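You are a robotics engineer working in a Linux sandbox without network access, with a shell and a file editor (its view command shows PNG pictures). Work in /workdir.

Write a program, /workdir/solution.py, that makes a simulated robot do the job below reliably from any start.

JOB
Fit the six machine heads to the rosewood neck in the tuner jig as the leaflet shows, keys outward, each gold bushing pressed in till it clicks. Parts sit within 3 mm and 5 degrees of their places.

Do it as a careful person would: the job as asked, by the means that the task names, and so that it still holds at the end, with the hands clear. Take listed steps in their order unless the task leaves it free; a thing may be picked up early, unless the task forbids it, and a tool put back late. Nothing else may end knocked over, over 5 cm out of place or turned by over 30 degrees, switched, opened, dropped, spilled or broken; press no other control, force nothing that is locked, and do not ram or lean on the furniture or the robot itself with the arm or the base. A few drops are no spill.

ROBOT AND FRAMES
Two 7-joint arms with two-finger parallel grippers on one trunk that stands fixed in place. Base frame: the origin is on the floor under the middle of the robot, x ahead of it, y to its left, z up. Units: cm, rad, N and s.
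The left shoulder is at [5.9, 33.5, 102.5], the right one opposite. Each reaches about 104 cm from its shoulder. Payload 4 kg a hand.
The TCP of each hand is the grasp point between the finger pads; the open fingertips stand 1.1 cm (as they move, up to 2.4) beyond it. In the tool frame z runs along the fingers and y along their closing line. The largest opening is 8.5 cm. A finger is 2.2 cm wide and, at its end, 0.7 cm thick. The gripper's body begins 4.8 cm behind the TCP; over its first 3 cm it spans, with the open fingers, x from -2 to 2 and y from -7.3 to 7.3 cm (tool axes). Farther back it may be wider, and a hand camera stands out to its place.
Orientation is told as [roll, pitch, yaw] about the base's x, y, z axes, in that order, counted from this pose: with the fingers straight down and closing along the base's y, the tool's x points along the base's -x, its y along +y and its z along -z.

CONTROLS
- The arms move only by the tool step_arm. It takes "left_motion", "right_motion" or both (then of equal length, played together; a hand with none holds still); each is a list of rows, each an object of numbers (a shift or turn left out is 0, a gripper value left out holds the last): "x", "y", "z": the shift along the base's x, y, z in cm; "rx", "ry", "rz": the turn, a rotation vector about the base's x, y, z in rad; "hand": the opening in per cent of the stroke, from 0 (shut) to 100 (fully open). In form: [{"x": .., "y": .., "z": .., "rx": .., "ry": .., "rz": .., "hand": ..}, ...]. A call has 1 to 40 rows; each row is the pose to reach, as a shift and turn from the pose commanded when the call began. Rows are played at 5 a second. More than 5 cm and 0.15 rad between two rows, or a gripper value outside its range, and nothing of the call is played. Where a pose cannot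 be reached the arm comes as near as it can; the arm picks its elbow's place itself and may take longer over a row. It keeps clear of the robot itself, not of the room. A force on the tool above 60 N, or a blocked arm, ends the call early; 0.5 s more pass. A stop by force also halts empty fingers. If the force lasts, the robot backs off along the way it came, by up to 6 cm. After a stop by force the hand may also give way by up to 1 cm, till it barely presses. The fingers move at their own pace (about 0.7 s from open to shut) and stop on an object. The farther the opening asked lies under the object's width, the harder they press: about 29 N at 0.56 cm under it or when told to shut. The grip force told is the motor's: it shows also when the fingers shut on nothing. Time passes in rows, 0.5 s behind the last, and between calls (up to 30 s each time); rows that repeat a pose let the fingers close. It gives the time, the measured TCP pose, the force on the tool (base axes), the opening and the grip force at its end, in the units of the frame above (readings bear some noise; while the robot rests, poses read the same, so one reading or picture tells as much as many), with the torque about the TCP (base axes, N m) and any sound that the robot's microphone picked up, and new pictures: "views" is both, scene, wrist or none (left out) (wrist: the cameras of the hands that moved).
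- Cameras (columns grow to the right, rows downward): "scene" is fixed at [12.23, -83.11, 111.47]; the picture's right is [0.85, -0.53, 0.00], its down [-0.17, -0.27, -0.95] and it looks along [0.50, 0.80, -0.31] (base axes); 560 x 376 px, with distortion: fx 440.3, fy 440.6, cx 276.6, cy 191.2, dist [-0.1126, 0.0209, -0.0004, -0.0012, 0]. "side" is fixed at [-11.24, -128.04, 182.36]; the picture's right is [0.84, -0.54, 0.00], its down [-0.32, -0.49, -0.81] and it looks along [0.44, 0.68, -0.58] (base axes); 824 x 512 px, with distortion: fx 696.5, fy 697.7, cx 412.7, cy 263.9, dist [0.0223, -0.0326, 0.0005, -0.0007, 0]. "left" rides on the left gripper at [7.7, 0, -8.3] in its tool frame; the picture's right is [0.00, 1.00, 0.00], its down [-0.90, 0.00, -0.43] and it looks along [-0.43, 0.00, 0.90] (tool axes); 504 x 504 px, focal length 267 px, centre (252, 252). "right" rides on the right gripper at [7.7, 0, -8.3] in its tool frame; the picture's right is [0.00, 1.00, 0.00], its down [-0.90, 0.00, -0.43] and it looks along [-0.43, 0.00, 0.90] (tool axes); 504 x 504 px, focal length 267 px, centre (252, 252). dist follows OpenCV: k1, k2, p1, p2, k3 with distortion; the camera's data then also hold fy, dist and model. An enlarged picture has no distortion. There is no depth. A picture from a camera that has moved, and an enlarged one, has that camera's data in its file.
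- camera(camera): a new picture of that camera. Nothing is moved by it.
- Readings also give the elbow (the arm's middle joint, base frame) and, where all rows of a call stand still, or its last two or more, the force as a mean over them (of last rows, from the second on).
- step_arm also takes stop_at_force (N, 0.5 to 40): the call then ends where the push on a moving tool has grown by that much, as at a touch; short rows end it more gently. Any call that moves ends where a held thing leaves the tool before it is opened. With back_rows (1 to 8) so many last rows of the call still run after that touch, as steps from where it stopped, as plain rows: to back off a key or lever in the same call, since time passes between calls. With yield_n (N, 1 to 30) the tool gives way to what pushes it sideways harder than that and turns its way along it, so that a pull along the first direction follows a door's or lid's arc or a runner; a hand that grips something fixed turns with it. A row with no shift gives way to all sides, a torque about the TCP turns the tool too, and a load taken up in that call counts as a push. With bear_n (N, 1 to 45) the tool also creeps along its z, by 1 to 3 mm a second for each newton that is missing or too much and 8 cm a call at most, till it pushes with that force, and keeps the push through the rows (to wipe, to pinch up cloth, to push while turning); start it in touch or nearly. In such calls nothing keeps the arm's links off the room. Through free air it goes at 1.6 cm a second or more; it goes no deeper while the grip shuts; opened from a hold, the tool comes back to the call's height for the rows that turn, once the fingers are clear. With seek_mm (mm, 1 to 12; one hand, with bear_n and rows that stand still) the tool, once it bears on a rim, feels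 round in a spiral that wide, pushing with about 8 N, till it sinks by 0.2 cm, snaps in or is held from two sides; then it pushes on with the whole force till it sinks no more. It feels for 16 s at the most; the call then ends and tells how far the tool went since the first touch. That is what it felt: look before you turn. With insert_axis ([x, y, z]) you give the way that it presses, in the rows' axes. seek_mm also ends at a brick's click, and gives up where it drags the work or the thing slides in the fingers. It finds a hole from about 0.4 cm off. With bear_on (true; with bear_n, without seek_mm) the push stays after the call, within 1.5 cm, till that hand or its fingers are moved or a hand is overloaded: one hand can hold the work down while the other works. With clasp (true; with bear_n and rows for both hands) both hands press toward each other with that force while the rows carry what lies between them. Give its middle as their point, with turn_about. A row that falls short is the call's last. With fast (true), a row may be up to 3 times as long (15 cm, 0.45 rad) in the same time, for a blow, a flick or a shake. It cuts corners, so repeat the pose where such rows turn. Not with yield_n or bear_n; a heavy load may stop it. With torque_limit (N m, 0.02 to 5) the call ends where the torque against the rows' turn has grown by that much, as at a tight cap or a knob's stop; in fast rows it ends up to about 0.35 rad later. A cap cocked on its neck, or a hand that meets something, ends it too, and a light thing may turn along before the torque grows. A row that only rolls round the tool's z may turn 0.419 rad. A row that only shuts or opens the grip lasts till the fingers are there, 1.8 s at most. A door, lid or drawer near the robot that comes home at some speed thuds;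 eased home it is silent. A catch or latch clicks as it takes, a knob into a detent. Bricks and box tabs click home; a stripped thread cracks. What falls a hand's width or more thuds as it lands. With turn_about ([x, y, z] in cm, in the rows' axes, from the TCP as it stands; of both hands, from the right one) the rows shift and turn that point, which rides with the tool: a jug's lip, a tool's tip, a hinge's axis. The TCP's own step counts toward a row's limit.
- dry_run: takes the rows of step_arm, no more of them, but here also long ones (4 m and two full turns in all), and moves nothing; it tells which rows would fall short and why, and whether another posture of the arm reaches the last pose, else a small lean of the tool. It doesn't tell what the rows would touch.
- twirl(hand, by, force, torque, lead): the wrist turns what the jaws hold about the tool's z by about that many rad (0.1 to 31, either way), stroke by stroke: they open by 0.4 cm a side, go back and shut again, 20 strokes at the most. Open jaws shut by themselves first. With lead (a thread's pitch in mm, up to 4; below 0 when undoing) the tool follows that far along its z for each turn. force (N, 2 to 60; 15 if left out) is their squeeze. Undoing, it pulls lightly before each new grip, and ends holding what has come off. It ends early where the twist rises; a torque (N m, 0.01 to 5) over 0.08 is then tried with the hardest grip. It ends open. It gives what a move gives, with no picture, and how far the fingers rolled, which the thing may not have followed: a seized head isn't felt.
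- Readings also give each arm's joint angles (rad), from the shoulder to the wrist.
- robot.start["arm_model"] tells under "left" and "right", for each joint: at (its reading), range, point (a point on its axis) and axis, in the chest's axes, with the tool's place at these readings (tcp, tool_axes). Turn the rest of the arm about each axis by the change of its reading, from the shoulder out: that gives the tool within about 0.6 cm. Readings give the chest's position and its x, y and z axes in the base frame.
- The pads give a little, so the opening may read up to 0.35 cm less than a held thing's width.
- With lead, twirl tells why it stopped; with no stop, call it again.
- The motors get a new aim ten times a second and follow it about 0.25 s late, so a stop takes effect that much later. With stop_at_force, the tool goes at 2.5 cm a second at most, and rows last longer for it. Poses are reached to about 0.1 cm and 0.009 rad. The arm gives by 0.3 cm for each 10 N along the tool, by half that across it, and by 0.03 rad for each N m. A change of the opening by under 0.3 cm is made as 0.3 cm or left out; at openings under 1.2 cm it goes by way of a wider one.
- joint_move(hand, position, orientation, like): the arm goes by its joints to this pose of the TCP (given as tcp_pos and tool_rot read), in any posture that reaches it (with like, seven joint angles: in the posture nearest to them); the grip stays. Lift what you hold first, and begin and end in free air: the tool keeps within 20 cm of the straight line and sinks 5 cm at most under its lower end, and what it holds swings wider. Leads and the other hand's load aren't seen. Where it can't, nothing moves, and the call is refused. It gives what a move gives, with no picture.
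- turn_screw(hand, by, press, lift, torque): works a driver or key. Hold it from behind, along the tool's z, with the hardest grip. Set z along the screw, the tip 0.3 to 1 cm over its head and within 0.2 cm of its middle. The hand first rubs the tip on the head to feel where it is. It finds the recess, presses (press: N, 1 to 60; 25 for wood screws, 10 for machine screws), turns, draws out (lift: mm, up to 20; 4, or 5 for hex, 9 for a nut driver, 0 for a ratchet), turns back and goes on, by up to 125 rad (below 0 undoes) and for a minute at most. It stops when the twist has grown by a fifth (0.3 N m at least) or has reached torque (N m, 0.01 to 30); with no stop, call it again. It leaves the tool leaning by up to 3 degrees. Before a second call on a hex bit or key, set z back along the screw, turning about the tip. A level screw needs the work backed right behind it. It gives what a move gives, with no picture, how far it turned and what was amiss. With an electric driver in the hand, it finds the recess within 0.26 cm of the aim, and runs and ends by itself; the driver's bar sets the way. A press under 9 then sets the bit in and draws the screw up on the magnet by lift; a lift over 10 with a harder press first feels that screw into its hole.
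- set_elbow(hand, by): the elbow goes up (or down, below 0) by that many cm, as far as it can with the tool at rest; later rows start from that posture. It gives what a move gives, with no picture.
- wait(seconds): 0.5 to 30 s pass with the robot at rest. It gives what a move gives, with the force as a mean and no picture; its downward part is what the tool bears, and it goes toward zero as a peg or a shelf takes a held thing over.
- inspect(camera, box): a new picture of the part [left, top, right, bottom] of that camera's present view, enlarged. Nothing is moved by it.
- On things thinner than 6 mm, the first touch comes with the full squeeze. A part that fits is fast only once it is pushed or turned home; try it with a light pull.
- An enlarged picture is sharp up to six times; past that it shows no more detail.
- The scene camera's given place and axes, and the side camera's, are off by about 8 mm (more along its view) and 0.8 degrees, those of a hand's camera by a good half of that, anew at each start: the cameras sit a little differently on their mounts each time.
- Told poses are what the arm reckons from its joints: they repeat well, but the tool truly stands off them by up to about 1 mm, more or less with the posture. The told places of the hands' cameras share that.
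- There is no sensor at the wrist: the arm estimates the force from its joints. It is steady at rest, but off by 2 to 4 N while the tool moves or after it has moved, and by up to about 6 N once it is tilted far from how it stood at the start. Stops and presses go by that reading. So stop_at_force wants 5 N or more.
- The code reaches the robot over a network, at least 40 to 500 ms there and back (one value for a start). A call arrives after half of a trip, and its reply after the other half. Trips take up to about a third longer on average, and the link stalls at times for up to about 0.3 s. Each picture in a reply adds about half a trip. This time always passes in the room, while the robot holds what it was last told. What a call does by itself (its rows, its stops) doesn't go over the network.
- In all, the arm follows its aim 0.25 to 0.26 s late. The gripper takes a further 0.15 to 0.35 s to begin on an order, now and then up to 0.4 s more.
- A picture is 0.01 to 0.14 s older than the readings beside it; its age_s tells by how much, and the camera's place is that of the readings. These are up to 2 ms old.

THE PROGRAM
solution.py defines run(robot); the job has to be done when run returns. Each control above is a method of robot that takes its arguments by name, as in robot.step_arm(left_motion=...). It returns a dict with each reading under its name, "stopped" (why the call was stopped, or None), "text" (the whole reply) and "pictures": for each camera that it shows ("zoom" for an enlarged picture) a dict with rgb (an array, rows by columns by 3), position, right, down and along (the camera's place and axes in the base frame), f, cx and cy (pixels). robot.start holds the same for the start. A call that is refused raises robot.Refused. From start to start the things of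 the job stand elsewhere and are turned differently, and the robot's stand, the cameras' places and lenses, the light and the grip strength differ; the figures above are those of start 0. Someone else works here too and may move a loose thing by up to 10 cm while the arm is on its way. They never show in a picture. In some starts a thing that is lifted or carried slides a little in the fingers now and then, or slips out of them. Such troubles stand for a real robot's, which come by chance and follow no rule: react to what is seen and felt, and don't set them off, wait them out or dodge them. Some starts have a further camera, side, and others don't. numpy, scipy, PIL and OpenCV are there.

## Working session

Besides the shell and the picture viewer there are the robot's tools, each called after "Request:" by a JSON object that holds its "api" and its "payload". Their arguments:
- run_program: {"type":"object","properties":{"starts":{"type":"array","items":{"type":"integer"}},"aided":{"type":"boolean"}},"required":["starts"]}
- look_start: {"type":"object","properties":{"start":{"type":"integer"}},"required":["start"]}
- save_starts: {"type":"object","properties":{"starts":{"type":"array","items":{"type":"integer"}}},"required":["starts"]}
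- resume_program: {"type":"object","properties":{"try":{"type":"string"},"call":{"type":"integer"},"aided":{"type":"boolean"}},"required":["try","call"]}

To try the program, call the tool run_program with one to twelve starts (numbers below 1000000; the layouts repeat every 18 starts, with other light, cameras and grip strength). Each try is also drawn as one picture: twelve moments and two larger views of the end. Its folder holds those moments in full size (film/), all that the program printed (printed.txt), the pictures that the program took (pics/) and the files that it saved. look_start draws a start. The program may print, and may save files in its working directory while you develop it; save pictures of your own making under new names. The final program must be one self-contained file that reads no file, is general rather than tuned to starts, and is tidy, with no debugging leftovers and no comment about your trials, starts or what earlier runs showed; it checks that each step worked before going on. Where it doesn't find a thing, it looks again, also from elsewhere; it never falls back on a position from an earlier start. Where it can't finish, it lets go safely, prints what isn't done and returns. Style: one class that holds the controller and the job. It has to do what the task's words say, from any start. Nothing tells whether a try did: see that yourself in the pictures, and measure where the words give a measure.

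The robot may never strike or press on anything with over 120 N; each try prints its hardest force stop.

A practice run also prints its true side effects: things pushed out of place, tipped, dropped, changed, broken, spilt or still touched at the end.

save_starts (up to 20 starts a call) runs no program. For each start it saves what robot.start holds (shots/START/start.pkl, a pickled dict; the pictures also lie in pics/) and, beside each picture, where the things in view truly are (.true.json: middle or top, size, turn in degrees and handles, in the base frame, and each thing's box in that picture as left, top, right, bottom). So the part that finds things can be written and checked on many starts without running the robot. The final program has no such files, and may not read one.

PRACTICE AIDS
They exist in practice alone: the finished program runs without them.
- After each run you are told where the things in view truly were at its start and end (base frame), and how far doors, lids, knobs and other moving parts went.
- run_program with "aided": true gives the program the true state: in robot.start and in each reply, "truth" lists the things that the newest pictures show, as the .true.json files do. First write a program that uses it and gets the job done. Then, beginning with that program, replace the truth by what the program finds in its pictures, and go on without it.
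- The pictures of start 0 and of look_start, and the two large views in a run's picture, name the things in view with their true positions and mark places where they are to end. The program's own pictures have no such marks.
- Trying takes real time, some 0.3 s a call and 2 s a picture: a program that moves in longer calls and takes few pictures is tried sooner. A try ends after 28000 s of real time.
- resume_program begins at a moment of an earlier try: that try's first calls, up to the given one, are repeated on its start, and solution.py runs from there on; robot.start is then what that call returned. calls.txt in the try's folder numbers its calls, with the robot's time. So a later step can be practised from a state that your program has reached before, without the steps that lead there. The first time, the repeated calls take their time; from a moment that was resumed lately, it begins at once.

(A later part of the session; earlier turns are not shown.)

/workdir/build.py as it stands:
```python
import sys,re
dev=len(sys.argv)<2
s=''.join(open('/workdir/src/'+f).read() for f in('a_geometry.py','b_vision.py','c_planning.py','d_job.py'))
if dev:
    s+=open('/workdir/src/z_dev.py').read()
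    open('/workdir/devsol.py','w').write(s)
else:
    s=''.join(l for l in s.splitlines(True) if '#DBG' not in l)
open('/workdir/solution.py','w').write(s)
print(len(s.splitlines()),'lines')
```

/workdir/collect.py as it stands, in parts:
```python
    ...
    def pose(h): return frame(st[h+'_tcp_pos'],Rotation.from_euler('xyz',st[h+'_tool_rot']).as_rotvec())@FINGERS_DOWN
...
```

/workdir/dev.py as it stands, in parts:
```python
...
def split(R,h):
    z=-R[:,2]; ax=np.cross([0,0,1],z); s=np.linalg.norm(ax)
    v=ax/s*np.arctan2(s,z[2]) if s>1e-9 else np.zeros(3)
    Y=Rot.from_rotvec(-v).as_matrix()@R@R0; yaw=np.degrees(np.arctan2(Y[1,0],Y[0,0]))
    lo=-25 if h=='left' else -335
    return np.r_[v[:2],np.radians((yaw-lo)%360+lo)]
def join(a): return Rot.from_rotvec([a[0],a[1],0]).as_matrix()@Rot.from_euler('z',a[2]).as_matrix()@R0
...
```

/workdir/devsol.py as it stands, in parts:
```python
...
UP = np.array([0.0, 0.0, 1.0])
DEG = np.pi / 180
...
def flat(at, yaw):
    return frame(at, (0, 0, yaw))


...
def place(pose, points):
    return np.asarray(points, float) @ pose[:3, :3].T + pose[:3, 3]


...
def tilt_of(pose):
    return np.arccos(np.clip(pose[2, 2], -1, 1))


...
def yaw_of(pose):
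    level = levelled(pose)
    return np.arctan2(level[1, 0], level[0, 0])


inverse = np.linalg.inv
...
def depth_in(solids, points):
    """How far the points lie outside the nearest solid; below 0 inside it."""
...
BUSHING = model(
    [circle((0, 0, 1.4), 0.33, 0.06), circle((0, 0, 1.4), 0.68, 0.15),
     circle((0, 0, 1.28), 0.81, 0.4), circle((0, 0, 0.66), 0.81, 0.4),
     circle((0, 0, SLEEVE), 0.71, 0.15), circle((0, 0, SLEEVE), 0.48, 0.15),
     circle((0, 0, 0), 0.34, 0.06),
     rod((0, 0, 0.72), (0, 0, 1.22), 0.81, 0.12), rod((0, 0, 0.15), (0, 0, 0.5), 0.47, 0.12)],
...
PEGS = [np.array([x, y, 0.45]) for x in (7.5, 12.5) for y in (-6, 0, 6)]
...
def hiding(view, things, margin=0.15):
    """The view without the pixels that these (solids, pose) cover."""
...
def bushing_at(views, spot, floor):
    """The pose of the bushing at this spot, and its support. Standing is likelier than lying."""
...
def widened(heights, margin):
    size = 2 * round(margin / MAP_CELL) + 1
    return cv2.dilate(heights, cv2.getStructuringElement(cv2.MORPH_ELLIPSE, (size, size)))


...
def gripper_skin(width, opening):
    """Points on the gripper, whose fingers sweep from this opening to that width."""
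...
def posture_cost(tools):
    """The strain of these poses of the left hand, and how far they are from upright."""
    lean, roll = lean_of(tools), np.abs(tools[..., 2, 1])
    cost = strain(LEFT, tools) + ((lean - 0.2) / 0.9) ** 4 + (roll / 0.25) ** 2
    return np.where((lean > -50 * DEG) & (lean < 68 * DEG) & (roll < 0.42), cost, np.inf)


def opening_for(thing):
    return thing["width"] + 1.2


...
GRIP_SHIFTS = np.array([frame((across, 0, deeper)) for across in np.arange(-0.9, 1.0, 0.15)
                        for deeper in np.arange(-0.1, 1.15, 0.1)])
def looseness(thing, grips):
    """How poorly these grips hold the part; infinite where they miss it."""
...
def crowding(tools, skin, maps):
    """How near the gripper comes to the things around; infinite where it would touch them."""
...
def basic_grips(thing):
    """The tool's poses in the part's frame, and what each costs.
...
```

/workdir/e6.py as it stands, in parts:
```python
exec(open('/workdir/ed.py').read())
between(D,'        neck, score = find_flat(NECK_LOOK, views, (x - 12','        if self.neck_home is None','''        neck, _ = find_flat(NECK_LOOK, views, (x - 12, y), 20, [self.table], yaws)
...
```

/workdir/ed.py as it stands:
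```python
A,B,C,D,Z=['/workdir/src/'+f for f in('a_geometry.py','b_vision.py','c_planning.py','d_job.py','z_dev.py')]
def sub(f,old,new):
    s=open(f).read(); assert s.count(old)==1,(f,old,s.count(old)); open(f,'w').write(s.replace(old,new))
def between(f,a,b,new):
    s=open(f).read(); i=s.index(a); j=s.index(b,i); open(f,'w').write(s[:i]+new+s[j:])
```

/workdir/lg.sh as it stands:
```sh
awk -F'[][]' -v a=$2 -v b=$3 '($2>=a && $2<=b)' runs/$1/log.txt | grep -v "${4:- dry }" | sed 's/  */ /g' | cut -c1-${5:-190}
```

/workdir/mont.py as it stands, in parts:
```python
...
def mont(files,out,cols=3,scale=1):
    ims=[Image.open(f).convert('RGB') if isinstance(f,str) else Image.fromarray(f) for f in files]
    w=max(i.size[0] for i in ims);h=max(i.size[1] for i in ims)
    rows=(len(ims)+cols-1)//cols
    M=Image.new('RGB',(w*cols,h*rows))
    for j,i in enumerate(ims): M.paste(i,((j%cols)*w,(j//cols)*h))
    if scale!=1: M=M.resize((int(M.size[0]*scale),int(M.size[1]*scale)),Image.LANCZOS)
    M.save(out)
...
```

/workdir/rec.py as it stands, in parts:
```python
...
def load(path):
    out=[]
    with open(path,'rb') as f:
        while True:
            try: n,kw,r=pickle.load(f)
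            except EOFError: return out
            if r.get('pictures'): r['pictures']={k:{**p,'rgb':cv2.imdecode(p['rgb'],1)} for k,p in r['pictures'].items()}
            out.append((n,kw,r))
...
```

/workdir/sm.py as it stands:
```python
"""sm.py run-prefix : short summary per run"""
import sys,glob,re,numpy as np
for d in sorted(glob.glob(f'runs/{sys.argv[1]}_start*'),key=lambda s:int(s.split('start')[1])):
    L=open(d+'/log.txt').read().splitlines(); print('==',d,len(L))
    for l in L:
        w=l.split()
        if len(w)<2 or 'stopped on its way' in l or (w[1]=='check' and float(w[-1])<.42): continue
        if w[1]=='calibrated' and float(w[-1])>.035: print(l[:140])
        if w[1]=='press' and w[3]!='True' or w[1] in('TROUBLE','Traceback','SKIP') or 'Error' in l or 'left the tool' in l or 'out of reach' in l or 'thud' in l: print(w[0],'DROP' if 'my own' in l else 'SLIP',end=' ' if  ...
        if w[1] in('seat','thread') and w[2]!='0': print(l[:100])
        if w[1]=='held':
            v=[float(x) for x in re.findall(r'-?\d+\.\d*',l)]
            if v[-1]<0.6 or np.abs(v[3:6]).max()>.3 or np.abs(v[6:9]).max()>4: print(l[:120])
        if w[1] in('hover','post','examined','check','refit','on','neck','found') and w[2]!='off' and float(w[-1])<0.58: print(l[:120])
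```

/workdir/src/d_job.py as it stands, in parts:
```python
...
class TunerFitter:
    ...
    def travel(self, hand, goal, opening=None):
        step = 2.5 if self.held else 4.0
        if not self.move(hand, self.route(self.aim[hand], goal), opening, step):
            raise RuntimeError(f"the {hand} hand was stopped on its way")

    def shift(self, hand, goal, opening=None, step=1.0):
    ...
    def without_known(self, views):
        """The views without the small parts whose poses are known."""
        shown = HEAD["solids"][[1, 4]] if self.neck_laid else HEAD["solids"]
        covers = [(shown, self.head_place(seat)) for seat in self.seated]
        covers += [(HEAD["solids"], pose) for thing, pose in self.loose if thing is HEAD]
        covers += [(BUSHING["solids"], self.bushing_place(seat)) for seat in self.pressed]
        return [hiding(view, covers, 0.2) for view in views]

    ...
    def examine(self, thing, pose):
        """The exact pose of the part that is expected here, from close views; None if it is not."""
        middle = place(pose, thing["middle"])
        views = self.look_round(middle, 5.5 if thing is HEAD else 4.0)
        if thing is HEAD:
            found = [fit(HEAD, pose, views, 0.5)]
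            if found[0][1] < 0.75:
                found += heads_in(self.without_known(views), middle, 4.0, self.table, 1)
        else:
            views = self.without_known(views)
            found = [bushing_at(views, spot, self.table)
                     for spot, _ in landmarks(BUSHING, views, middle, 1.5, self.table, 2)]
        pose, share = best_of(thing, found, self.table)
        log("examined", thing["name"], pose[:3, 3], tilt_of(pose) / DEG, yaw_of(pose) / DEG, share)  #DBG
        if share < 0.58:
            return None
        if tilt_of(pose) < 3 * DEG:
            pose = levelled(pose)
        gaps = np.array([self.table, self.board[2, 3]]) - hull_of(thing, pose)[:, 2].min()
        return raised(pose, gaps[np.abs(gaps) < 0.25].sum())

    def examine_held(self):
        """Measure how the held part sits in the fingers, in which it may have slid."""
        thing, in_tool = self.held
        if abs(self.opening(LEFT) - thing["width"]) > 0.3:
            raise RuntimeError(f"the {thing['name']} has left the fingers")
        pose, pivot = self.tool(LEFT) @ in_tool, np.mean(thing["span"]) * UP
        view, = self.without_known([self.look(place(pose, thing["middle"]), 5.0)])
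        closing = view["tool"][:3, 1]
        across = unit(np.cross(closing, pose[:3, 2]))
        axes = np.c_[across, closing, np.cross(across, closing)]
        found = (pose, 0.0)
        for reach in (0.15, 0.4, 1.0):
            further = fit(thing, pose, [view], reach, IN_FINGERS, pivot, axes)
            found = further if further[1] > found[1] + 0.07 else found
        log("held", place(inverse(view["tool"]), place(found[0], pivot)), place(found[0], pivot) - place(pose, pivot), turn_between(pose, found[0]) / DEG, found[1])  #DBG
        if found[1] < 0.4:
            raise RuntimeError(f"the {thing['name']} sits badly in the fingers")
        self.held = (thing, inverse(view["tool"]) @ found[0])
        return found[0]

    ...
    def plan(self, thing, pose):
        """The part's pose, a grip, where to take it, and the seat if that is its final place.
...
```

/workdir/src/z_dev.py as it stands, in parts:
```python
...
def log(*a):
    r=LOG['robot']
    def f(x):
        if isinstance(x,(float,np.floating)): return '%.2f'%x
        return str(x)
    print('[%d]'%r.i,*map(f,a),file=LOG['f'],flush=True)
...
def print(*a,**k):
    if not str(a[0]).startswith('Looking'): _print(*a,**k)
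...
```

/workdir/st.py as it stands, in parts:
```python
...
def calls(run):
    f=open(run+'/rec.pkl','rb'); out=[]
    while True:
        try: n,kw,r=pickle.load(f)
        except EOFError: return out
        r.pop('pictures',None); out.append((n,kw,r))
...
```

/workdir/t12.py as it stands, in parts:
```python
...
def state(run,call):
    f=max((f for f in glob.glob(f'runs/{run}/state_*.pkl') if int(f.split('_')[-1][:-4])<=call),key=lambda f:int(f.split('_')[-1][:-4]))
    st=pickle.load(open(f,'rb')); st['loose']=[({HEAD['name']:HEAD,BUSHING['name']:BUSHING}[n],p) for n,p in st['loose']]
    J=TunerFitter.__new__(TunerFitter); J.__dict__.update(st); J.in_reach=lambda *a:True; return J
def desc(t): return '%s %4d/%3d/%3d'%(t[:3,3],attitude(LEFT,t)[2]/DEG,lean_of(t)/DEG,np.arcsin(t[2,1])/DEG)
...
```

```bash
cd /workdir && bash lg.sh 025_start34 520 522 "XXX" 220 | head; cat t12.py; ls runs/025_start34/*.pkl | tr '\n' ' ' | sed 's#runs/025_start34/##g'; grep -c "pinch" runs/02[05]*/log.txt
```

```text
[520] examined bushing [82.51 24.53 74.87] 0.00 -0.00 0.80
[520] pinch 3.86 [82.2 25.37 78.41] -42.68 30.38 1.58
[521] dry every row is in reach
[522] move left [82.2 25.37 83.06] [-0.06 0.05 0.05] [0.07 0.36 0.1 ] [0.8, 1.7, -0.8] 2.23 []
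exec(open('/workdir/devsol.py').read())
import pickle,time,glob
class R: i=0
LOG['robot']=R; LOG['f']=sys.stdout
def state(run,call):
    f=max((f for f in glob.glob(f'runs/{run}/state_*.pkl') if int(f.split('_')[-1][:-4])<=call),key=lambda f:int(f.split('_')[-1][:-4]))
    st=pickle.load(open(f,'rb')); st['loose']=[({HEAD['name']:HEAD,BUSHING['name']:BUSHING}[n],p) for n,p in st['loose']]
    J=TunerFitter.__new__(TunerFitter); J.__dict__.update(st); J.in_reach=lambda *a:True; return J
def desc(t): return '%s %4d/%3d/%3d'%(t[:3,3],attitude(LEFT,t)[2]/DEG,lean_of(t)/DEG,np.arcsin(t[2,1])/DEG)
if __name__=='__main__':
  J=state('016_start8',1000)
  for k in range(4):
    if k==3:
        J=state('016_start17',1230); J.loose=[]; thing=BUSHING; pose=flat((68.26,-6.09,76.25),-114*DEG)@frame(turn=(0,88.4*DEG,0))
    else: thing,pose=J.loose.pop(0)
    H=height_map(J.scene(),J.table); t0=time.time(); o=pinch_options(thing,pose,H,widened(H,.7))
    print(pose[:3,3],tilt_of(pose)/DEG,len(o),time.time()-t0)
    for c,t,w in o[:3]: print('  ',round(c,2),desc(t),round(w,2),'tip in part',place(inverse(pose)@t,tip_reach(w)*UP),'closing',(inverse(pose)@t)[:3,1])
    J.loose.append((thing,pose))
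rec.pkl state_112.pkl state_149.pkl state_170.pkl state_206.pkl state_230.pkl state_265.pkl state_281.pkl state_299.pkl state_320.pkl state_335.pkl state_37.pkl state_371.pkl state_388.pkl state_405.pkl state_425.pkl state_452.pkl state_487.pkl state_514.pkl state_548.pkl state_56.pkl state_575.pkl state_592.pkl state_620.pkl state_655.pkl state_684.pkl state_719.pkl state_735.pkl state_77.pkl state_771.pkl state_786.pkl state_814.pkl state_829.pkl state_845.pkl state_872.pkl runs/020_start18/log.txt:2
runs/020_start19/log.txt:0
runs/020_start20/log.txt:2
runs/020_start21/log.txt:3
runs/025_start26/log.txt:0
runs/025_start32/log.txt:2
runs/025_start33/log.txt:0
runs/025_start34/log.txt:6
runs/025_start35/log.txt:0
```

```bash
cd /workdir && python3 build.py >/dev/null && cat > t16.py <<'E'
__name__='x'
exec(open('t12.py').read())
J=state('025_start34',515)
print(J.board[:3,3],yaw_of(J.board)/DEG,[(t['name'][:3],p[:3,3]) for t,p in J.loose])
print(place(J.board,PEGS))
thing,p0=J.loose.pop(0); pose=flat((82.51,24.53,74.87),0)
heights,*around=J.maps()
grips,gc=basic_grips(BUSHING); skin=gripper_skin(thing['width'],opening_for(thing))
for wid in(0.2,0.1):
  maps=(widened(heights,wid),*around)
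  res=[]
  for spin in np.arange(0,360,10)*DEG:
    st=pose@flat((0,0,0),spin)
    for g in grips:
        pc=posture_cost(st@g)
        if not np.isfinite(pc): continue
        sh=g@GRIP_SHIFTS; lo=looseness(thing,sh); sh=sh[np.isfinite(lo)]; lo=lo[np.isfinite(lo)]
        if not len(sh): continue
        c=crowding(st@sh,skin,maps)+lo
        res.append((pc+c.min(),float(pc),c.min(),desc(st@sh[c.argmin()])))
  res.sort(key=lambda r:r[0]); print(wid,len(res),sum(np.isfinite(r[0]) for r in res))
  for r in res[:6]: print(r)
print(J.plan(thing,pose))
E
python3 t16.py; for r in 020_start18 020_start20 020_start21 025_start32 025_start34; do grep -B1 " pinch " runs/$r/log.txt | grep -v "^--" | cut -c1-120; done
```

```text
[68.58 30.56 74.86] 0.3348376299971313 [('bus', array([82.3 , 24.79, 74.92])), ('bus', array([81.8 , 38.29, 74.57])), ('bus', array([65.55, 36.29, 74.92])), ('bus', array([65.05, 19.79, 73.87])), ('bus', array([71.8 , 15.79, 74.57])), ('bus', array([83.05, 24.04, 74.92]))]
[[76.11 24.61 75.31]
 [76.08 30.61 75.31]
 [76.04 36.61 75.31]
 [81.11 24.63 75.3 ]
 [81.08 30.63 75.31]
 [81.04 36.63 75.31]]
0.2 146 0
(inf, 3.116014583674702e-05, inf, '[81.19 24.53 77.32]    0/ 14/  0')
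(inf, 0.0021130306042054557, inf, '[80.97 24.53 77.23]    0/ 22/  0')
(inf, 0.5362698438898233, inf, '[80.76 24.53 77.1 ]    0/ 29/  0')
(inf, 2.7227090584055356, inf, '[80.61 24.53 76.86]    0/ 37/  0')
(inf, 5.019016483627092, inf, '[80.5  24.53 76.61]    0/ 45/  0')
(inf, 5.241269884001245, inf, '[80.34 24.53 76.4 ]    0/ 52/  0')
0.1 146 0
(inf, 3.116014583674702e-05, inf, '[81.19 24.53 77.32]    0/ 14/  0')
(inf, 0.0021130306042054557, inf, '[80.97 24.53 77.23]    0/ 22/  0')
(inf, 0.5362698438898233, inf, '[80.76 24.53 77.1 ]    0/ 29/  0')
(inf, 2.7227090584055356, inf, '[80.61 24.53 76.86]    0/ 37/  0')
(inf, 5.019016483627092, inf, '[80.5  24.53 76.61]    0/ 45/  0')
(inf, 5.241269884001245, inf, '[80.34 24.53 76.4 ]    0/ 52/  0')
None
[78] examined machine head [75.13 -0.07 76.94] 102.98 -5.98 0.73
[78] pinch 1.11 [78.84  0.44 79.  ] -11.77 20.28 0.68
[372] examined machine head [68.15  9.71 75.32] 98.87 73.37 0.63
[372] pinch 0.91 [66.57 12.75 79.  ] -89.12 10.15 0.62
[502] examined bushing [75.64 28.48 75.01] 0.00 0.00 0.80
[502] pinch 2.17 [74.92 28.89 77.73] -30.00 0.00 1.61
[591] examined bushing [49.87 11.67 74.8 ] 90.15 -14.49 0.79
[591] pinch 1.45 [51.06 11.75 77.19] 40.00 0.00 1.41
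[79] examined machine head [75.39 -3.61 75.91] 85.47 11.90 0.61
[79] pinch 0.82 [78.69 -4.24 79.08] 0.00 30.00 0.69
[304] examined machine head [ 69.58 -14.08  76.65] 93.16 123.42 0.66
[304] pinch 1.11 [ 68.   -10.3   79.25] -50.00 20.00 0.72
[789] examined bushing [81.78  3.05 75.33] 179.99 147.22 0.76
[789] pinch 1.54 [81.72  3.05 77.59] 0.00 30.00 0.80
[243] examined machine head [71.69  8.65 75.55] 109.44 -75.79 0.75
[243] pinch 1.58 [74.66  7.27 78.99] -51.77 20.28 0.76
[330] examined machine head [68.24 -0.57 76.67] 92.08 -174.09 0.68
[330] pinch 0.64 [64.89 -1.31 78.91] 0.00 20.00 0.67
[326] examined machine head [53.19 19.15 75.02] 86.07 -3.16 0.66
[326] pinch 1.09 [57.45 19.72 77.59] 0.00 0.00 0.73
[378] examined machine head [65.05 22.25 76.52] 123.29 37.88 0.73
[378] pinch 1.76 [64.56 22.83 78.12] -50.00 -10.00 2.21
[520] examined bushing [82.51 24.53 74.87] 0.00 -0.00 0.80
[520] pinch 3.86 [82.2  25.37 78.41] -42.68 30.38 1.58
[725] examined bushing [76.31 19.05 74.78] 92.13 25.27 0.70
[725] pinch 1.76 [76.34 19.08 77.15] 60.00 20.00 0.89
[777] examined bushing [68.39 17.94 74.68] 90.46 22.30 0.70
[777] pinch 2.18 [68.6  19.38 77.03] -70.00 10.00 1.43
[820] examined bushing [72.32 16.19 76.12] 94.06 13.84 0.70
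[820] pinch 2.52 [71.78 16.8  78.21] -90.00 0.00 1.76
```

```bash
cd /workdir && python3 - <<'E'
exec(open('/workdir/ed.py').read())
sub(D,'''        if share < 0.58:
            return None
        if tilt_of(pose) < 3 * DEG:
''','''        if share < 0.58:
            return None
        self.check_neighbours(thing, pose, views)
        if tilt_of(pose) < 3 * DEG:
''')
sub(D,'''    def examine_held(self):
''','''    def check_neighbours(self, thing, pose, views):
        """Measure the bushings that are thought to lie by this part; forget any that do not."""
        views = [hiding(view, [(thing["solids"], pose)], 0.1) for view in self.without_known(views)]

        def gap_to(bushing):
            return depth_in(thing["solids"], place(inverse(pose) @ bushing, BUSHING["middle"]))

        kept = []
        for other, where in self.loose:
            if other is BUSHING and gap_to(where) < 2.4:
                log("neighbour", where[:3, 3], gap_to(where))  #DBG
                where, share = bushing_at(views, place(where, 1.3 * UP), self.table)
                log("neighbour ->", where[:3, 3], tilt_of(where) / DEG, gap_to(where), share)  #DBG
                if share < 0.5 or gap_to(where) < 0.4:
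                    continue
            kept.append((other, where))
        self.loose = kept

    def examine_held(self):
''')
sub(D,'''            raise RuntimeError(f"the {hand} hand was stopped on its way")
''','''            why = self.reading["stopped"] or "the place is out of reach"
            raise RuntimeError(f"the {hand} hand did not arrive: {why}")
''')
E
sed -i "s/'stopped on its way' in l/'did not arrive' in l or 'stopped on its way' in l/" sm.py; python3 build.py; grep -h "left the tool" runs/025_start34/log.txt | head -2 | cut -c1-400; python3 - <<'E'
import sys; sys.path.insert(0,'/workdir')
import rec
c=rec.load('/workdir/runs/025_start34/rec.pkl')
print([ (i,x[2]['stopped']) for i,x in enumerate(c) if x[2].get('stopped') and 'left the' in x[2]['stopped']][:2])
E
```

```text
1812 lines
[89] move left [74.83 10.78 84.15] [-13.47   5.89   0.54] [ 1.68 -3.74 18.74] [-0.8, 1.9, 0.1] 0.00 stopped in row 6 (left hand): the held thing left the tool; the commanded pose is now the  []
[126] move left [75.61 10.7  84.16] [-17.46  12.3    0.6 ] [ 0.11  0.25 -0.24] [-1.9, -0.4, 1.1] 0.00 stopped in row 5 (left hand): the held thing left the tool; the commanded pose is now the  []
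[(89, 'stopped in row 6 (left hand): the held thing left the tool; the commanded pose is now the measured one'), (126, 'stopped in row 5 (left hand): the held thing left the tool; the commanded pose is now the measured one')]
```

Request:
{"api": "run_program", "payload": {"starts": [104,105,111,113]}}

```text
start 104: the program ran to its end; ended at 651 s after 354 calls; force stops 0; side effects: none; picture: runs/027_start104/film.png
truly, at the start (base frame, cm): tuner jig middle [73.0, -21.5, 76.0], turned -90.0 degrees; rosewood neck middle [55.5, -21.5, 75.3], turned -92.0 degrees; machine head middle [54.8, 26.6, 76.9], turned -3.0 degrees; machine head middle [57.5, 20.6, 76.9], turned -86.0 degrees; machine head middle [57.5, 14.5, 76.9], turned -90.0 degrees; machine head middle [70.2, 26.6, 76.9], turned -134.0 degrees; machine head middle [68.5, 17.7, 76.9], turned -53.0 degrees; machine head middle [60.0, 8.9, 76.0], turned -95.0 degrees; gold bushing middle [76.0, 26.5, 75.6], turned 180.0 degrees; gold bushing middle [63.3, 23.6, 75.6], turned -63.0 degrees; gold bushing middle [76.7, 23.1, 75.6], turned 23.0 degrees; gold bushing middle [81.0, 26.5, 75.6], turned 180.0 degrees; gold bushing middle [80.9, 23.2, 75.6], turned 150.0 degrees; gold bushing middle [82.3, 12.8, 75.6], turned -52.0 degrees; tuner board middle [68.5, 20.5, 74.9], turned -90.0 degrees
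truly, at the end (base frame, cm): tuner jig middle [73.0, -21.5, 76.0], turned -90.0 degrees; rosewood neck middle [72.9, -22.4, 78.0], turned -90.0 degrees; machine head middle [69.0, 0.7, 77.4], turned 91.0 degrees; machine head middle [77.0, 0.7, 77.4], turned -91.0 degrees; machine head middle [77.0, -3.3, 77.4], turned -91.0 degrees; machine head middle [69.0, -7.2, 77.4], turned 90.0 degrees; machine head middle [76.9, -7.3, 77.4], turned -91.0 degrees; machine head middle [69.0, -3.2, 77.4], turned 90.0 degrees; gold bushing middle [70.4, -3.3, 78.2], turned 169.0 degrees; gold bushing middle [70.4, 0.7, 78.2], turned -116.0 degrees; gold bushing middle [70.4, -7.3, 78.2], turned 85.0 degrees; gold bushing middle [75.4, -7.3, 78.2], turned 127.0 degrees; gold bushing middle [75.4, -3.3, 78.2], turned 91.0 degrees; gold bushing middle [75.4, 0.7, 78.2], turned -51.0 degrees; grey t-shirt middle [66.5, 45.6, 78.1], its own corners (two of the hem, then the upper outer ends) [[52.9, 50.0, 74.2], [66.5, 47.4, 74.1], [57.9, 37.9, 74.3], [59.5, 53.4, 74.1]], the middle of its top edge [80.4, 44.7, 74.9], 13% lying open; tuner board middle [68.5, 20.5, 74.9], turned -90.0 degrees
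Done. Machine heads in their pockets: 6 of 6. Neck laid over the posts: yes. Bushings pressed in: 6 of 6. Hands clear: yes.

start 105: the program ran to its end; ended at 625 s after 353 calls; force stops 0; side effects: none; picture: runs/027_start105/film.png
truly, at the start (base frame, cm): tuner jig middle [73.0, -21.5, 76.0], turned -90.0 degrees; rosewood neck middle [58.0, -25.4, 75.3], turned -91.0 degrees; machine head middle [57.0, 29.6, 76.9], turned 29.0 degrees; machine head middle [54.8, 21.3, 76.9], turned 165.0 degrees; machine head middle [57.5, 14.5, 76.9], turned -90.0 degrees; machine head middle [66.0, 26.4, 76.9], turned -93.0 degrees; machine head middle [72.3, 17.5, 76.9], turned -44.0 degrees; machine head middle [56.9, 9.3, 76.3], turned 24.0 degrees; gold bushing middle [65.6, 14.0, 75.6], turned -22.0 degrees; gold bushing middle [71.8, 22.8, 75.6], turned 71.0 degrees; gold bushing middle [73.2, 12.6, 75.6], turned 168.0 degrees; gold bushing middle [81.0, 26.5, 75.6], turned 180.0 degrees; gold bushing middle [79.7, 19.4, 75.6], turned -139.0 degrees; gold bushing middle [81.0, 14.5, 75.6], turned 180.0 degrees; tuner board middle [68.5, 20.5, 74.9], turned -90.0 degrees; grey t-shirt middle [66.5, 45.6, 78.1], its own corners (two of the hem, then the upper outer ends) [[52.9, 50.0, 74.2], [66.5, 47.4, 74.1], [57.9, 37.9, 74.3], [59.5, 53.4, 74.1]], the middle of its top edge [80.4, 44.7, 74.9], 13% lying open
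truly, at the end (base frame, cm): tuner jig middle [73.0, -21.5, 76.0], turned -90.0 degrees; rosewood neck middle [72.9, -22.4, 78.0], turned -90.0 degrees; machine head middle [69.0, -7.3, 77.4], turned 90.0 degrees; machine head middle [69.0, 0.7, 77.4], turned 90.0 degrees; machine head middle [76.9, -3.3, 77.4], turned -90.0 degrees; machine head middle [76.9, -7.3, 77.4], turned -90.0 degrees; machine head middle [76.9, 0.7, 77.4], turned -90.0 degrees; machine head middle [69.0, -3.3, 77.4], turned 91.0 degrees; gold bushing middle [70.4, -3.3, 78.2], turned -52.0 degrees; gold bushing middle [70.4, -7.3, 78.2], turned 42.0 degrees; gold bushing middle [70.4, 0.7, 78.2], turned 131.0 degrees; gold bushing middle [75.4, -7.3, 78.2], turned 169.0 degrees; gold bushing middle [75.4, 0.7, 78.2], turned 143.0 degrees; gold bushing middle [75.4, -3.3, 78.2], turned 173.0 degrees; grey t-shirt middle [66.5, 45.6, 78.1], its own corners (two of the hem, then the upper outer ends) [[52.9, 50.0, 74.2], [66.5, 47.4, 74.1], [57.9, 37.9, 74.3], [59.5, 53.4, 74.1]], the middle of its top edge [80.4, 44.7, 74.9], 13% lying open; tuner board middle [68.5, 20.5, 74.9], turned -90.0 degrees
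Done. Machine heads in their pockets: 6 of 6. Neck laid over the posts: yes. Bushings pressed in: 6 of 6. Hands clear: yes.

start 111: the program ran to its end; ended at 741 s after 473 calls; force stops 0; side effects: none; picture: runs/027_start111/film.png
truly, at the start (base frame, cm): tuner jig middle [73.0, -26.5, 76.0], turned -90.0 degrees; rosewood neck middle [56.0, -26.1, 75.3], turned -91.0 degrees; machine head middle [61.9, 24.5, 76.9], turned -25.0 degrees; machine head middle [57.5, 15.6, 76.9], turned -86.0 degrees; machine head middle [57.5, 9.5, 76.9], turned -90.0 degrees; machine head middle [73.8, 8.7, 76.9], turned -170.0 degrees; machine head middle [66.0, 15.3, 76.9], turned -96.0 degrees; machine head middle [64.1, 8.2, 76.9], turned -69.0 degrees; gold bushing middle [77.8, 8.1, 75.6], turned -73.0 degrees; gold bushing middle [76.6, 19.2, 75.6], turned -93.0 degrees; gold bushing middle [69.8, 10.3, 75.6], turned -44.0 degrees; gold bushing middle [82.5, 14.6, 75.6], turned -77.0 degrees; gold bushing middle [71.6, 23.1, 75.6], turned 31.0 degrees; gold bushing middle [81.8, 3.0, 74.7], turned -42.0 degrees; grey t-shirt middle [66.5, 40.6, 78.1], its own corners (two of the hem, then the upper outer ends) [[52.9, 45.0, 74.2], [66.5, 42.4, 74.1], [57.9, 32.9, 74.3], [59.5, 48.4, 74.1]], the middle of its top edge [80.4, 39.7, 74.9], 13% lying open; tuner board middle [68.5, 15.5, 74.9], turned -90.0 degrees
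truly, at the end (base frame, cm): tuner jig middle [73.0, -26.5, 76.0], turned -90.0 degrees; rosewood neck middle [72.9, -27.4, 78.0], turned -90.0 degrees; machine head middle [69.0, -8.3, 77.4], turned 92.0 degrees; machine head middle [76.9, -4.3, 77.4], turned -90.0 degrees; machine head middle [76.9, -8.2, 77.4], turned -90.0 degrees; machine head middle [69.0, -12.3, 77.4], turned 90.0 degrees; machine head middle [69.0, -4.2, 77.4], turned 91.0 degrees; machine head middle [76.9, -12.3, 77.4], turned -90.0 degrees; gold bushing middle [70.4, -4.2, 78.2], turned -101.0 degrees; gold bushing middle [75.4, -12.2, 78.2], turned -51.0 degrees; gold bushing middle [75.4, -8.2, 78.2], turned -99.0 degrees; gold bushing middle [70.4, -12.2, 78.2], turned -100.0 degrees; gold bushing middle [70.4, -8.2, 78.2], turned -12.0 degrees; gold bushing middle [75.4, -4.2, 78.2], turned -128.0 degrees; grey t-shirt middle [66.5, 40.6, 78.1], its own corners (two of the hem, then the upper outer ends) [[52.9, 45.0, 74.2], [66.5, 42.4, 74.1], [57.9, 32.9, 74.3], [59.5, 48.4, 74.1]], the middle of its top edge [80.4, 39.7, 74.9], 13% lying open; tuner board middle [68.5, 15.5, 74.9], turned -90.0 degrees
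Done. Machine heads in their pockets: 6 of 6. Neck laid over the posts: yes. Bushings pressed in: 6 of 6. Hands clear: yes.

start 113: the program ran to its end; ended at 890 s after 446 calls; force stops 0; side effects: none; picture: runs/027_start113/film.png
truly, at the start (base frame, cm): tuner jig middle [73.0, -26.5, 76.0], turned -90.0 degrees; rosewood neck middle [54.9, -28.2, 75.3], turned -92.0 degrees; machine head middle [57.2, 22.0, 76.9], turned -86.0 degrees; machine head middle [52.2, 17.6, 76.9], turned 94.0 degrees; machine head middle [57.2, 9.9, 76.9], turned -90.0 degrees; machine head middle [65.7, 21.8, 76.9], turned -93.0 degrees; machine head middle [66.9, 16.7, 76.9], turned 171.0 degrees; machine head middle [65.2, 10.8, 76.9], turned 88.0 degrees; gold bushing middle [71.3, 15.6, 75.6], turned -147.0 degrees; gold bushing middle [57.3, 4.3, 74.7], turned -103.0 degrees; gold bushing middle [73.8, 9.9, 75.6], turned 24.0 degrees; gold bushing middle [80.7, 21.9, 75.6], turned 180.0 degrees; gold bushing middle [82.6, 14.0, 75.6], turned 83.0 degrees; gold bushing middle [80.4, 19.0, 75.6], turned -8.0 degrees
truly, at the end (base frame, cm): tuner jig middle [73.0, -26.5, 76.0], turned -90.0 degrees; rosewood neck middle [73.0, -27.4, 78.0], turned -90.0 degrees; machine head middle [69.1, -12.3, 77.4], turned 90.0 degrees; machine head middle [69.1, -4.3, 77.4], turned 90.0 degrees; machine head middle [77.1, -4.3, 77.4], turned -90.0 degrees; machine head middle [77.0, -12.3, 77.4], turned -90.0 degrees; machine head middle [77.0, -8.3, 77.4], turned -90.0 degrees; machine head middle [69.1, -8.3, 77.4], turned 90.0 degrees; gold bushing middle [70.5, -12.3, 78.2], turned 154.0 degrees; gold bushing middle [70.5, -4.3, 78.2], turned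 -51.0 degrees; gold bushing middle [75.5, -4.3, 78.2], turned -8.0 degrees; gold bushing middle [75.5, -12.3, 78.2], turned 109.0 degrees; gold bushing middle [70.5, -8.3, 78.2], turned 66.0 degrees; gold bushing middle [75.5, -8.3, 78.2], turned -1.0 degrees; grey t-shirt middle [66.5, 40.6, 78.1], its own corners (two of the hem, then the upper outer ends) [[52.9, 45.0, 74.2], [66.5, 42.4, 74.1], [57.9, 32.9, 74.3], [59.5, 48.4, 74.1]], the middle of its top edge [80.4, 39.7, 74.9], 13% lying open; tuner board middle [68.2, 15.9, 74.9], turned -90.0 degrees
Done. Machine heads in their pockets: 6 of 6. Neck laid over the posts: yes. Bushings pressed in: 6 of 6. Hands clear: yes.
```

```bash
cd /workdir && python3 sm.py 027 | cut -c1-160; grep -h "neighbour\| pinch \| drag " runs/027*/log.txt | sed 's/  */ /g' | cut -c1-120; grep -h "\] bushings" runs/027*/log.txt | sed 's/array//g; s/  */ /g' | cut -c1-220
```

```text
== runs/027_start104 599
[192] hover [ 0.01 -0.    0.  ] 0.51
[300] hover [-0.02 -0.03  0.  ] 0.57
== runs/027_start105 608
[110] held [0.42 0.01 1.52] [ 0.03 -0.08 -0.01] [-0.06 -0.03 -1.7 ] 0.58
[113] held [0.38 0.01 1.55] [ 0.02 -0.05 -0.02] [-0.15 -0.05 -1.4 ] 0.57
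[191] hover [ 0.   -0.02  0.  ] 0.55
== runs/027_start111 698
[109] SLIP
[145] SLIP
[222] held [-0.37 -0.01  2.29] [ 0.01 -0.17 -0.01] [ 0.27 -0.03  5.49] 0.87
== runs/027_start113 675
[49] SLIP
[207] SLIP
[207] TROUBLE the neck could not be lifted  
[174] neighbour [76.74 8.58 76.36] 2.15
[174] neighbour -> [76.86 8.32 78.78] 179.99 2.12 0.37
[314] pinch 1.56 [81.76 3.04 77.69] 0.00 30.00 0.80
[443] neighbour [78. 7.26 74.96] 0.04
[443] neighbour -> [78.16 7.82 74.84] 80.55 0.62 0.42
[280] neighbour [80.46 19.09 74.64] 2.08
[280] neighbour -> [80.34 19.05 74.86] 0.00 2.13 0.76
[37] bushings [(([81.2, 26.5, 75.8]), 0.5), (([81. , 23.3, 75.8]), 0.44), (([82.5, 12.8, 75.8]), 0.4), (([76.7, 23. , 75.8]), 0.35), (([76.2, 26.5, 75.8]), 0.34), (([63.2, 23.5, 75.8]), 0.25)] board [68.47 20.53 74.83] n
[37] bushings [(([81. , 26.5, 76.3]), 0.57), (([81. , 14.5, 76.3]), 0.55), (([80. , 19.3, 75.9]), 0.48), (([72. , 22.5, 75.6]), 0.31), (([65.7, 14. , 75.9]), 0.28), (([73.2, 12.8, 76.6]), 0.2)] board [68.56 20.5 74.91] n
[37] bushings [(([82.3, 14.6, 76.3]), 0.48), (([77.8, 8.3, 76.3]), 0.45), (([76.5, 19.3, 76.3]), 0.42), (([81.8, 3.1, 74.5]), 0.34), (([69.8, 10.3, 76.3]), 0.32), (([71.8, 22.8, 75.6]), 0.26)] board [68.48 15.49 74.92] n
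[132] bushings [(([82.5, 14.6, 76.3]), 0.46), (([77.8, 8.1, 75.9]), 0.38), (([76.5, 19.3, 75.9]), 0.38), (([81.8, 3.1, 74.9]), 0.34), (([69.8, 10.1, 75.2]), 0.27), (([71.8, 23.1, 75.6]), 0.25)] board [68.45 15.53 74.91] 
[168] bushings [(([76.5, 19.1, 76.3]), 0.51), (([76.7, 8.6, 77.7]), 0.39), (([69.7, 10.3, 76.3]), 0.38), (([81.5, 3.1, 74.9]), 0.36), (([82.2, 14.8, 76.3]), 0.31), (([71.5, 23.1, 76.3]), 0.29)] board [68.49 15.52 74.91] 
[437] bushings [(([77.7, 8.3, 76.3]), 0.41), (([78. , 7.3, 76.3]), 0.16)] board [68.5 15.47 74.92] neck [73.05 -8.23 76.89]
[37] bushings [(([80.7, 21.9, 76.3]), 0.62), (([80.4, 19.1, 75.9]), 0.57), (([73.7, 9.9, 75.9]), 0.51), (([71.2, 15.6, 75.9]), 0.51), (([82.4, 14.1, 75.9]), 0.46), (([57.4, 4.9, 76.6]), 0.35)] board [68.13 16. 74.95] nec
[72] bushings [(([80.7, 21.9, 76.3]), 0.58), (([80.2, 19.1, 76.3]), 0.56), (([73.7, 10.1, 76.3]), 0.47), (([57.2, 4.6, 75.2]), 0.47), (([82.7, 14.1, 75.9]), 0.47), (([71.4, 15.6, 76.3]), 0.42)] board [68.14 16.02 74.95] 
[227] bushings [(([80.5, 19.1, 75.9]), 0.58), (([73.7, 9.9, 75.9]), 0.56), (([80.5, 21.9, 76.6]), 0.55), (([71.2, 15.6, 75.9]), 0.45), (([82.5, 14.1, 75.9]), 0.42), (([57.2, 4.6, 75.2]), 0.37)] board [68.13 16.01 74.95] 
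[247] bushings [(([80.7, 21.8, 76.3]), 0.61), (([80.5, 19.1, 75.9]), 0.57), (([73.7, 9.8, 75.9]), 0.53), (([71.2, 15.6, 75.9]), 0.51), (([82.5, 14.1, 75.9]), 0.46), (([57. , 4.3, 74.5]), 0.36)] board [68.14 16.01 74.95] 
```

```bash
cd /workdir && for r in 104 105 111 113; do echo $r; grep joint_move runs/026_start$r/calls.txt | tr '\n' ';'; echo; done; python3 - <<'E'
import re
for r in (104,105,111):
    L=[l.split() for l in open(f'/workdir/runs/026_start{r}/calls.txt')]
    s=''.join({'step_arm':'s','inspect':'i','camera':'c','dry_run':'d','joint_move':'J'}.get(l[-1],'?') for l in L if l and l[0].isdigit())
    first=int([l for l in L if l and l[0].isdigit()][0][0])
    for m in re.finditer('J',s):
        if m.start()>200: print(r,m.start()+first,s[m.start()-22:m.start()+3])
E
```

```text
104
2 3.6 s joint_move;4 13.8 s joint_move;182 330.0 s joint_move;278 514.4 s joint_move;388 718.6 s joint_move;
105
2 3.5 s joint_move;4 14.1 s joint_move;179 294.0 s joint_move;302 531.3 s joint_move;386 680.2 s joint_move;
111
2 3.1 s joint_move;4 12.7 s joint_move;182 271.7 s joint_move;339 546.1 s joint_move;414 668.0 s joint_move;436 700.5 s joint_move;
113
2 3.6 s joint_move;4 12.7 s joint_move;118 225.1 s joint_move;174 335.2 s joint_move;300 566.8 s joint_move;491 974.3 s joint_move;
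104 278 sssissssssisisidsissssJsi
104 388 iissssssissssssisisissJ
105 302 sssissssssisisidsissssJsi
105 386 iissssssissssssisisissJ
111 339 sssissssssisisidsissssJsi
111 414 sisidsissssiissssssissJsi
111 436 JsisisisissssssisisissJ
```

```bash
cd /workdir && cat mont.py; python3 - <<'E'
import cv2,glob,json
from mont import mont
ims=[]
for r,c in((104,278),(105,302),(111,339)):
    fs=sorted(glob.glob(f'/workdir/runs/026_start{r}/pics/*.png'))
    idx=lambda f:int(f.split('/')[-1].split('_')[0])
    before=[f for f in fs if idx(f)<c][-4:]
    for f in before:
        im=cv2.resize(cv2.imread(f)[...,::-1].copy(),(300,300),interpolation=cv2.INTER_AREA); cv2.putText(im,f'{r}:{idx(f)}',(5,20),0,.6,(255,255,0),2); ims.append(im)
    j=json.load(open(before[-1].replace('.png','.json'))); print(r,{k:j[k] for k in j if k in('position','along','right')})
mont(ims,'/tmp/m.png',4,1)
E
```

```text
import sys
from PIL import Image
def mont(files,out,cols=3,scale=1):
    ims=[Image.open(f).convert('RGB') if isinstance(f,str) else Image.fromarray(f) for f in files]
    w=max(i.size[0] for i in ims);h=max(i.size[1] for i in ims)
    rows=(len(ims)+cols-1)//cols
    M=Image.new('RGB',(w*cols,h*rows))
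    for j,i in enumerate(ims): M.paste(i,((j%cols)*w,(j//cols)*h))
    if scale!=1: M=M.resize((int(M.size[0]*scale),int(M.size[1]*scale)),Image.LANCZOS)
    M.save(out)
if __name__=='__main__':
    mont(sys.argv[3:],'/tmp/m.png',int(sys.argv[1]),float(sys.argv[2]))
104 {'position': [87.58, 16.96, 94.88], 'right': [-0.2258, -0.936, 0.2698], 'along': [-0.2704, -0.2059, -0.9405]}
105 {'position': [80.51, -1.64, 94.06], 'right': [-0.4273, -0.9041, -0.0026], 'along': [-0.1652, 0.081, -0.9829]}
111 {'position': [66.1, 16.94, 95.17], 'right': [0.9437, -0.3259, -0.0576], 'along': [-0.1411, -0.2385, -0.9609]}
```

View /tmp/m.png

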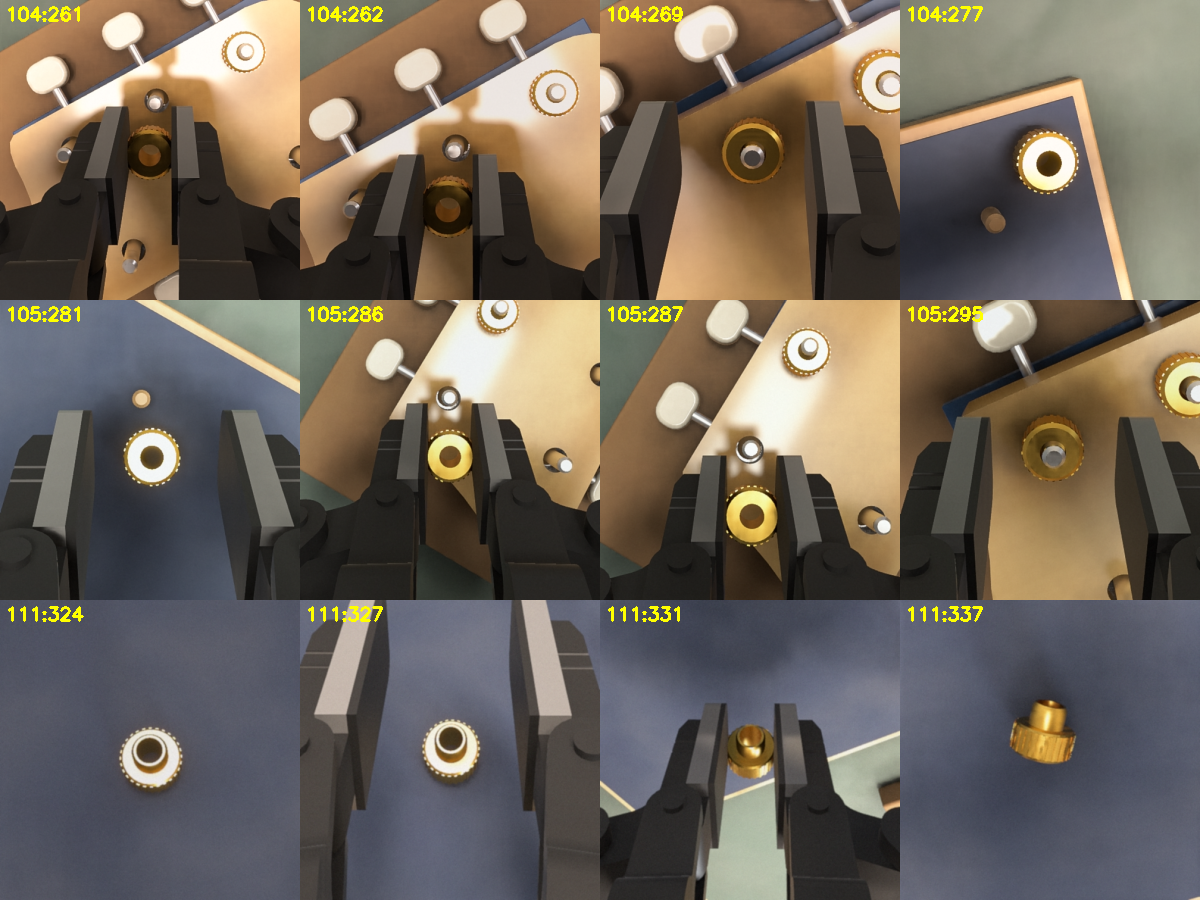

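```bash
cd /workdir && python3 - <<'E'
import cv2,glob,json
from mont import mont
ims=[]
for r,c in((104,279),(105,300),(111,339)):
    fs=sorted(glob.glob(f'/workdir/runs/026_start{r}/pics/*.png'))
    idx=lambda f:int(f.split('/')[-1].split('_')[0])
    after=[f for f in fs if idx(f)>=c]
    after=after[:3] if r!=105 else after[1:4]
    for f in after:
        im=cv2.resize(cv2.imread(f)[...,::-1].copy(),(300,300),interpolation=cv2.INTER_AREA); cv2.putText(im,f'{r}:{idx(f)}',(5,20),0,.6,(255,255,0),2); ims.append(im)
    j=json.load(open(after[-1].replace('.png','.json'))); print(r,{k:j[k] for k in j if k in('position','along','right')})
mont(ims,'/tmp/m.png',3,1)
E
```

```text
104 {'position': [85.71, 11.56, 93.41], 'right': [-0.3415, -0.9399, -0.0021], 'along': [-0.0566, 0.0228, -0.9982]}
105 {'position': [76.89, 21.87, 92.86], 'right': [-0.1715, -0.9852, -0.0037], 'along': [-0.1767, 0.0344, -0.9837]}
111 {'position': [56.26, 2.0, 82.56], 'right': [-0.8427, 0.5309, -0.0893], 'along': [0.5336, 0.8015, -0.27]}
```

View /tmp/m.png

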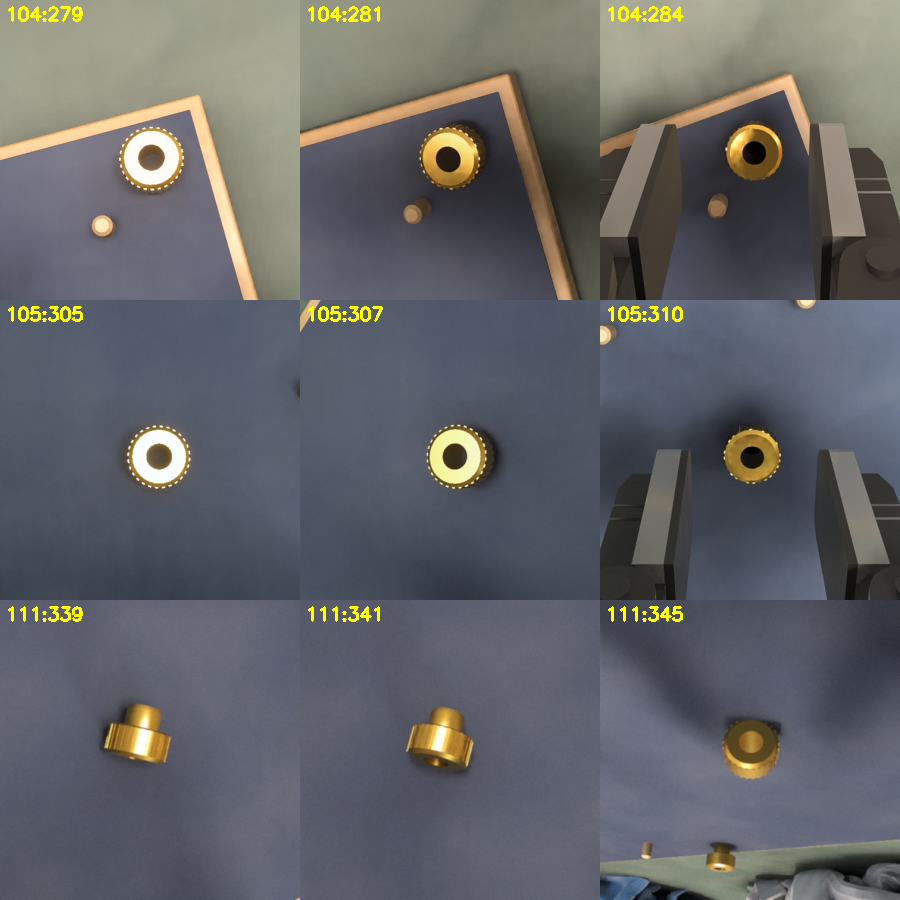

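```bash
cd /workdir && python3 - <<'E'
import cv2,glob,json,numpy as np
from mont import mont
ims=[]
for r,c in((104,284),(105,310),(111,345)):
    fs=sorted(glob.glob(f'/workdir/runs/026_start{r}/pics/*.png'))
    idx=lambda f:int(f.split('/')[-1].split('_')[0])
    first=[f for f in fs if 'left' in f and idx(f)>20][:7][3]
    after=[f for f in fs if idx(f)>c and 'left' in f][:7][3]
    for f in (first,after):
        im=cv2.imread(f)[...,::-1].copy()[40:400,20:480]; im=np.ascontiguousarray(im); cv2.putText(im,f'{r}:{idx(f)}',(5,20),0,.6,(255,255,0),2); ims.append(im)
mont(ims,'/tmp/m.png',2,1)
E
sed -n 270,280p runs/026_start104/calls.txt;  sed -n 295,303p runs/026_start105/calls.txt
```

```text
270 493.1 s inspect
271 496.7 s dry_run
272 498.7 s step_arm
273 498.9 s inspect
274 502.1 s step_arm
275 504.0 s step_arm
276 506.0 s step_arm
277 508.5 s step_arm
278 514.4 s joint_move
279 518.1 s step_arm
280 518.3 s inspect
295 515.3 s dry_run
296 518.6 s step_arm
297 518.8 s inspect
298 521.9 s step_arm
299 523.8 s step_arm
300 525.7 s step_arm
301 528.0 s step_arm
302 531.3 s joint_move
303 534.6 s step_arm
```

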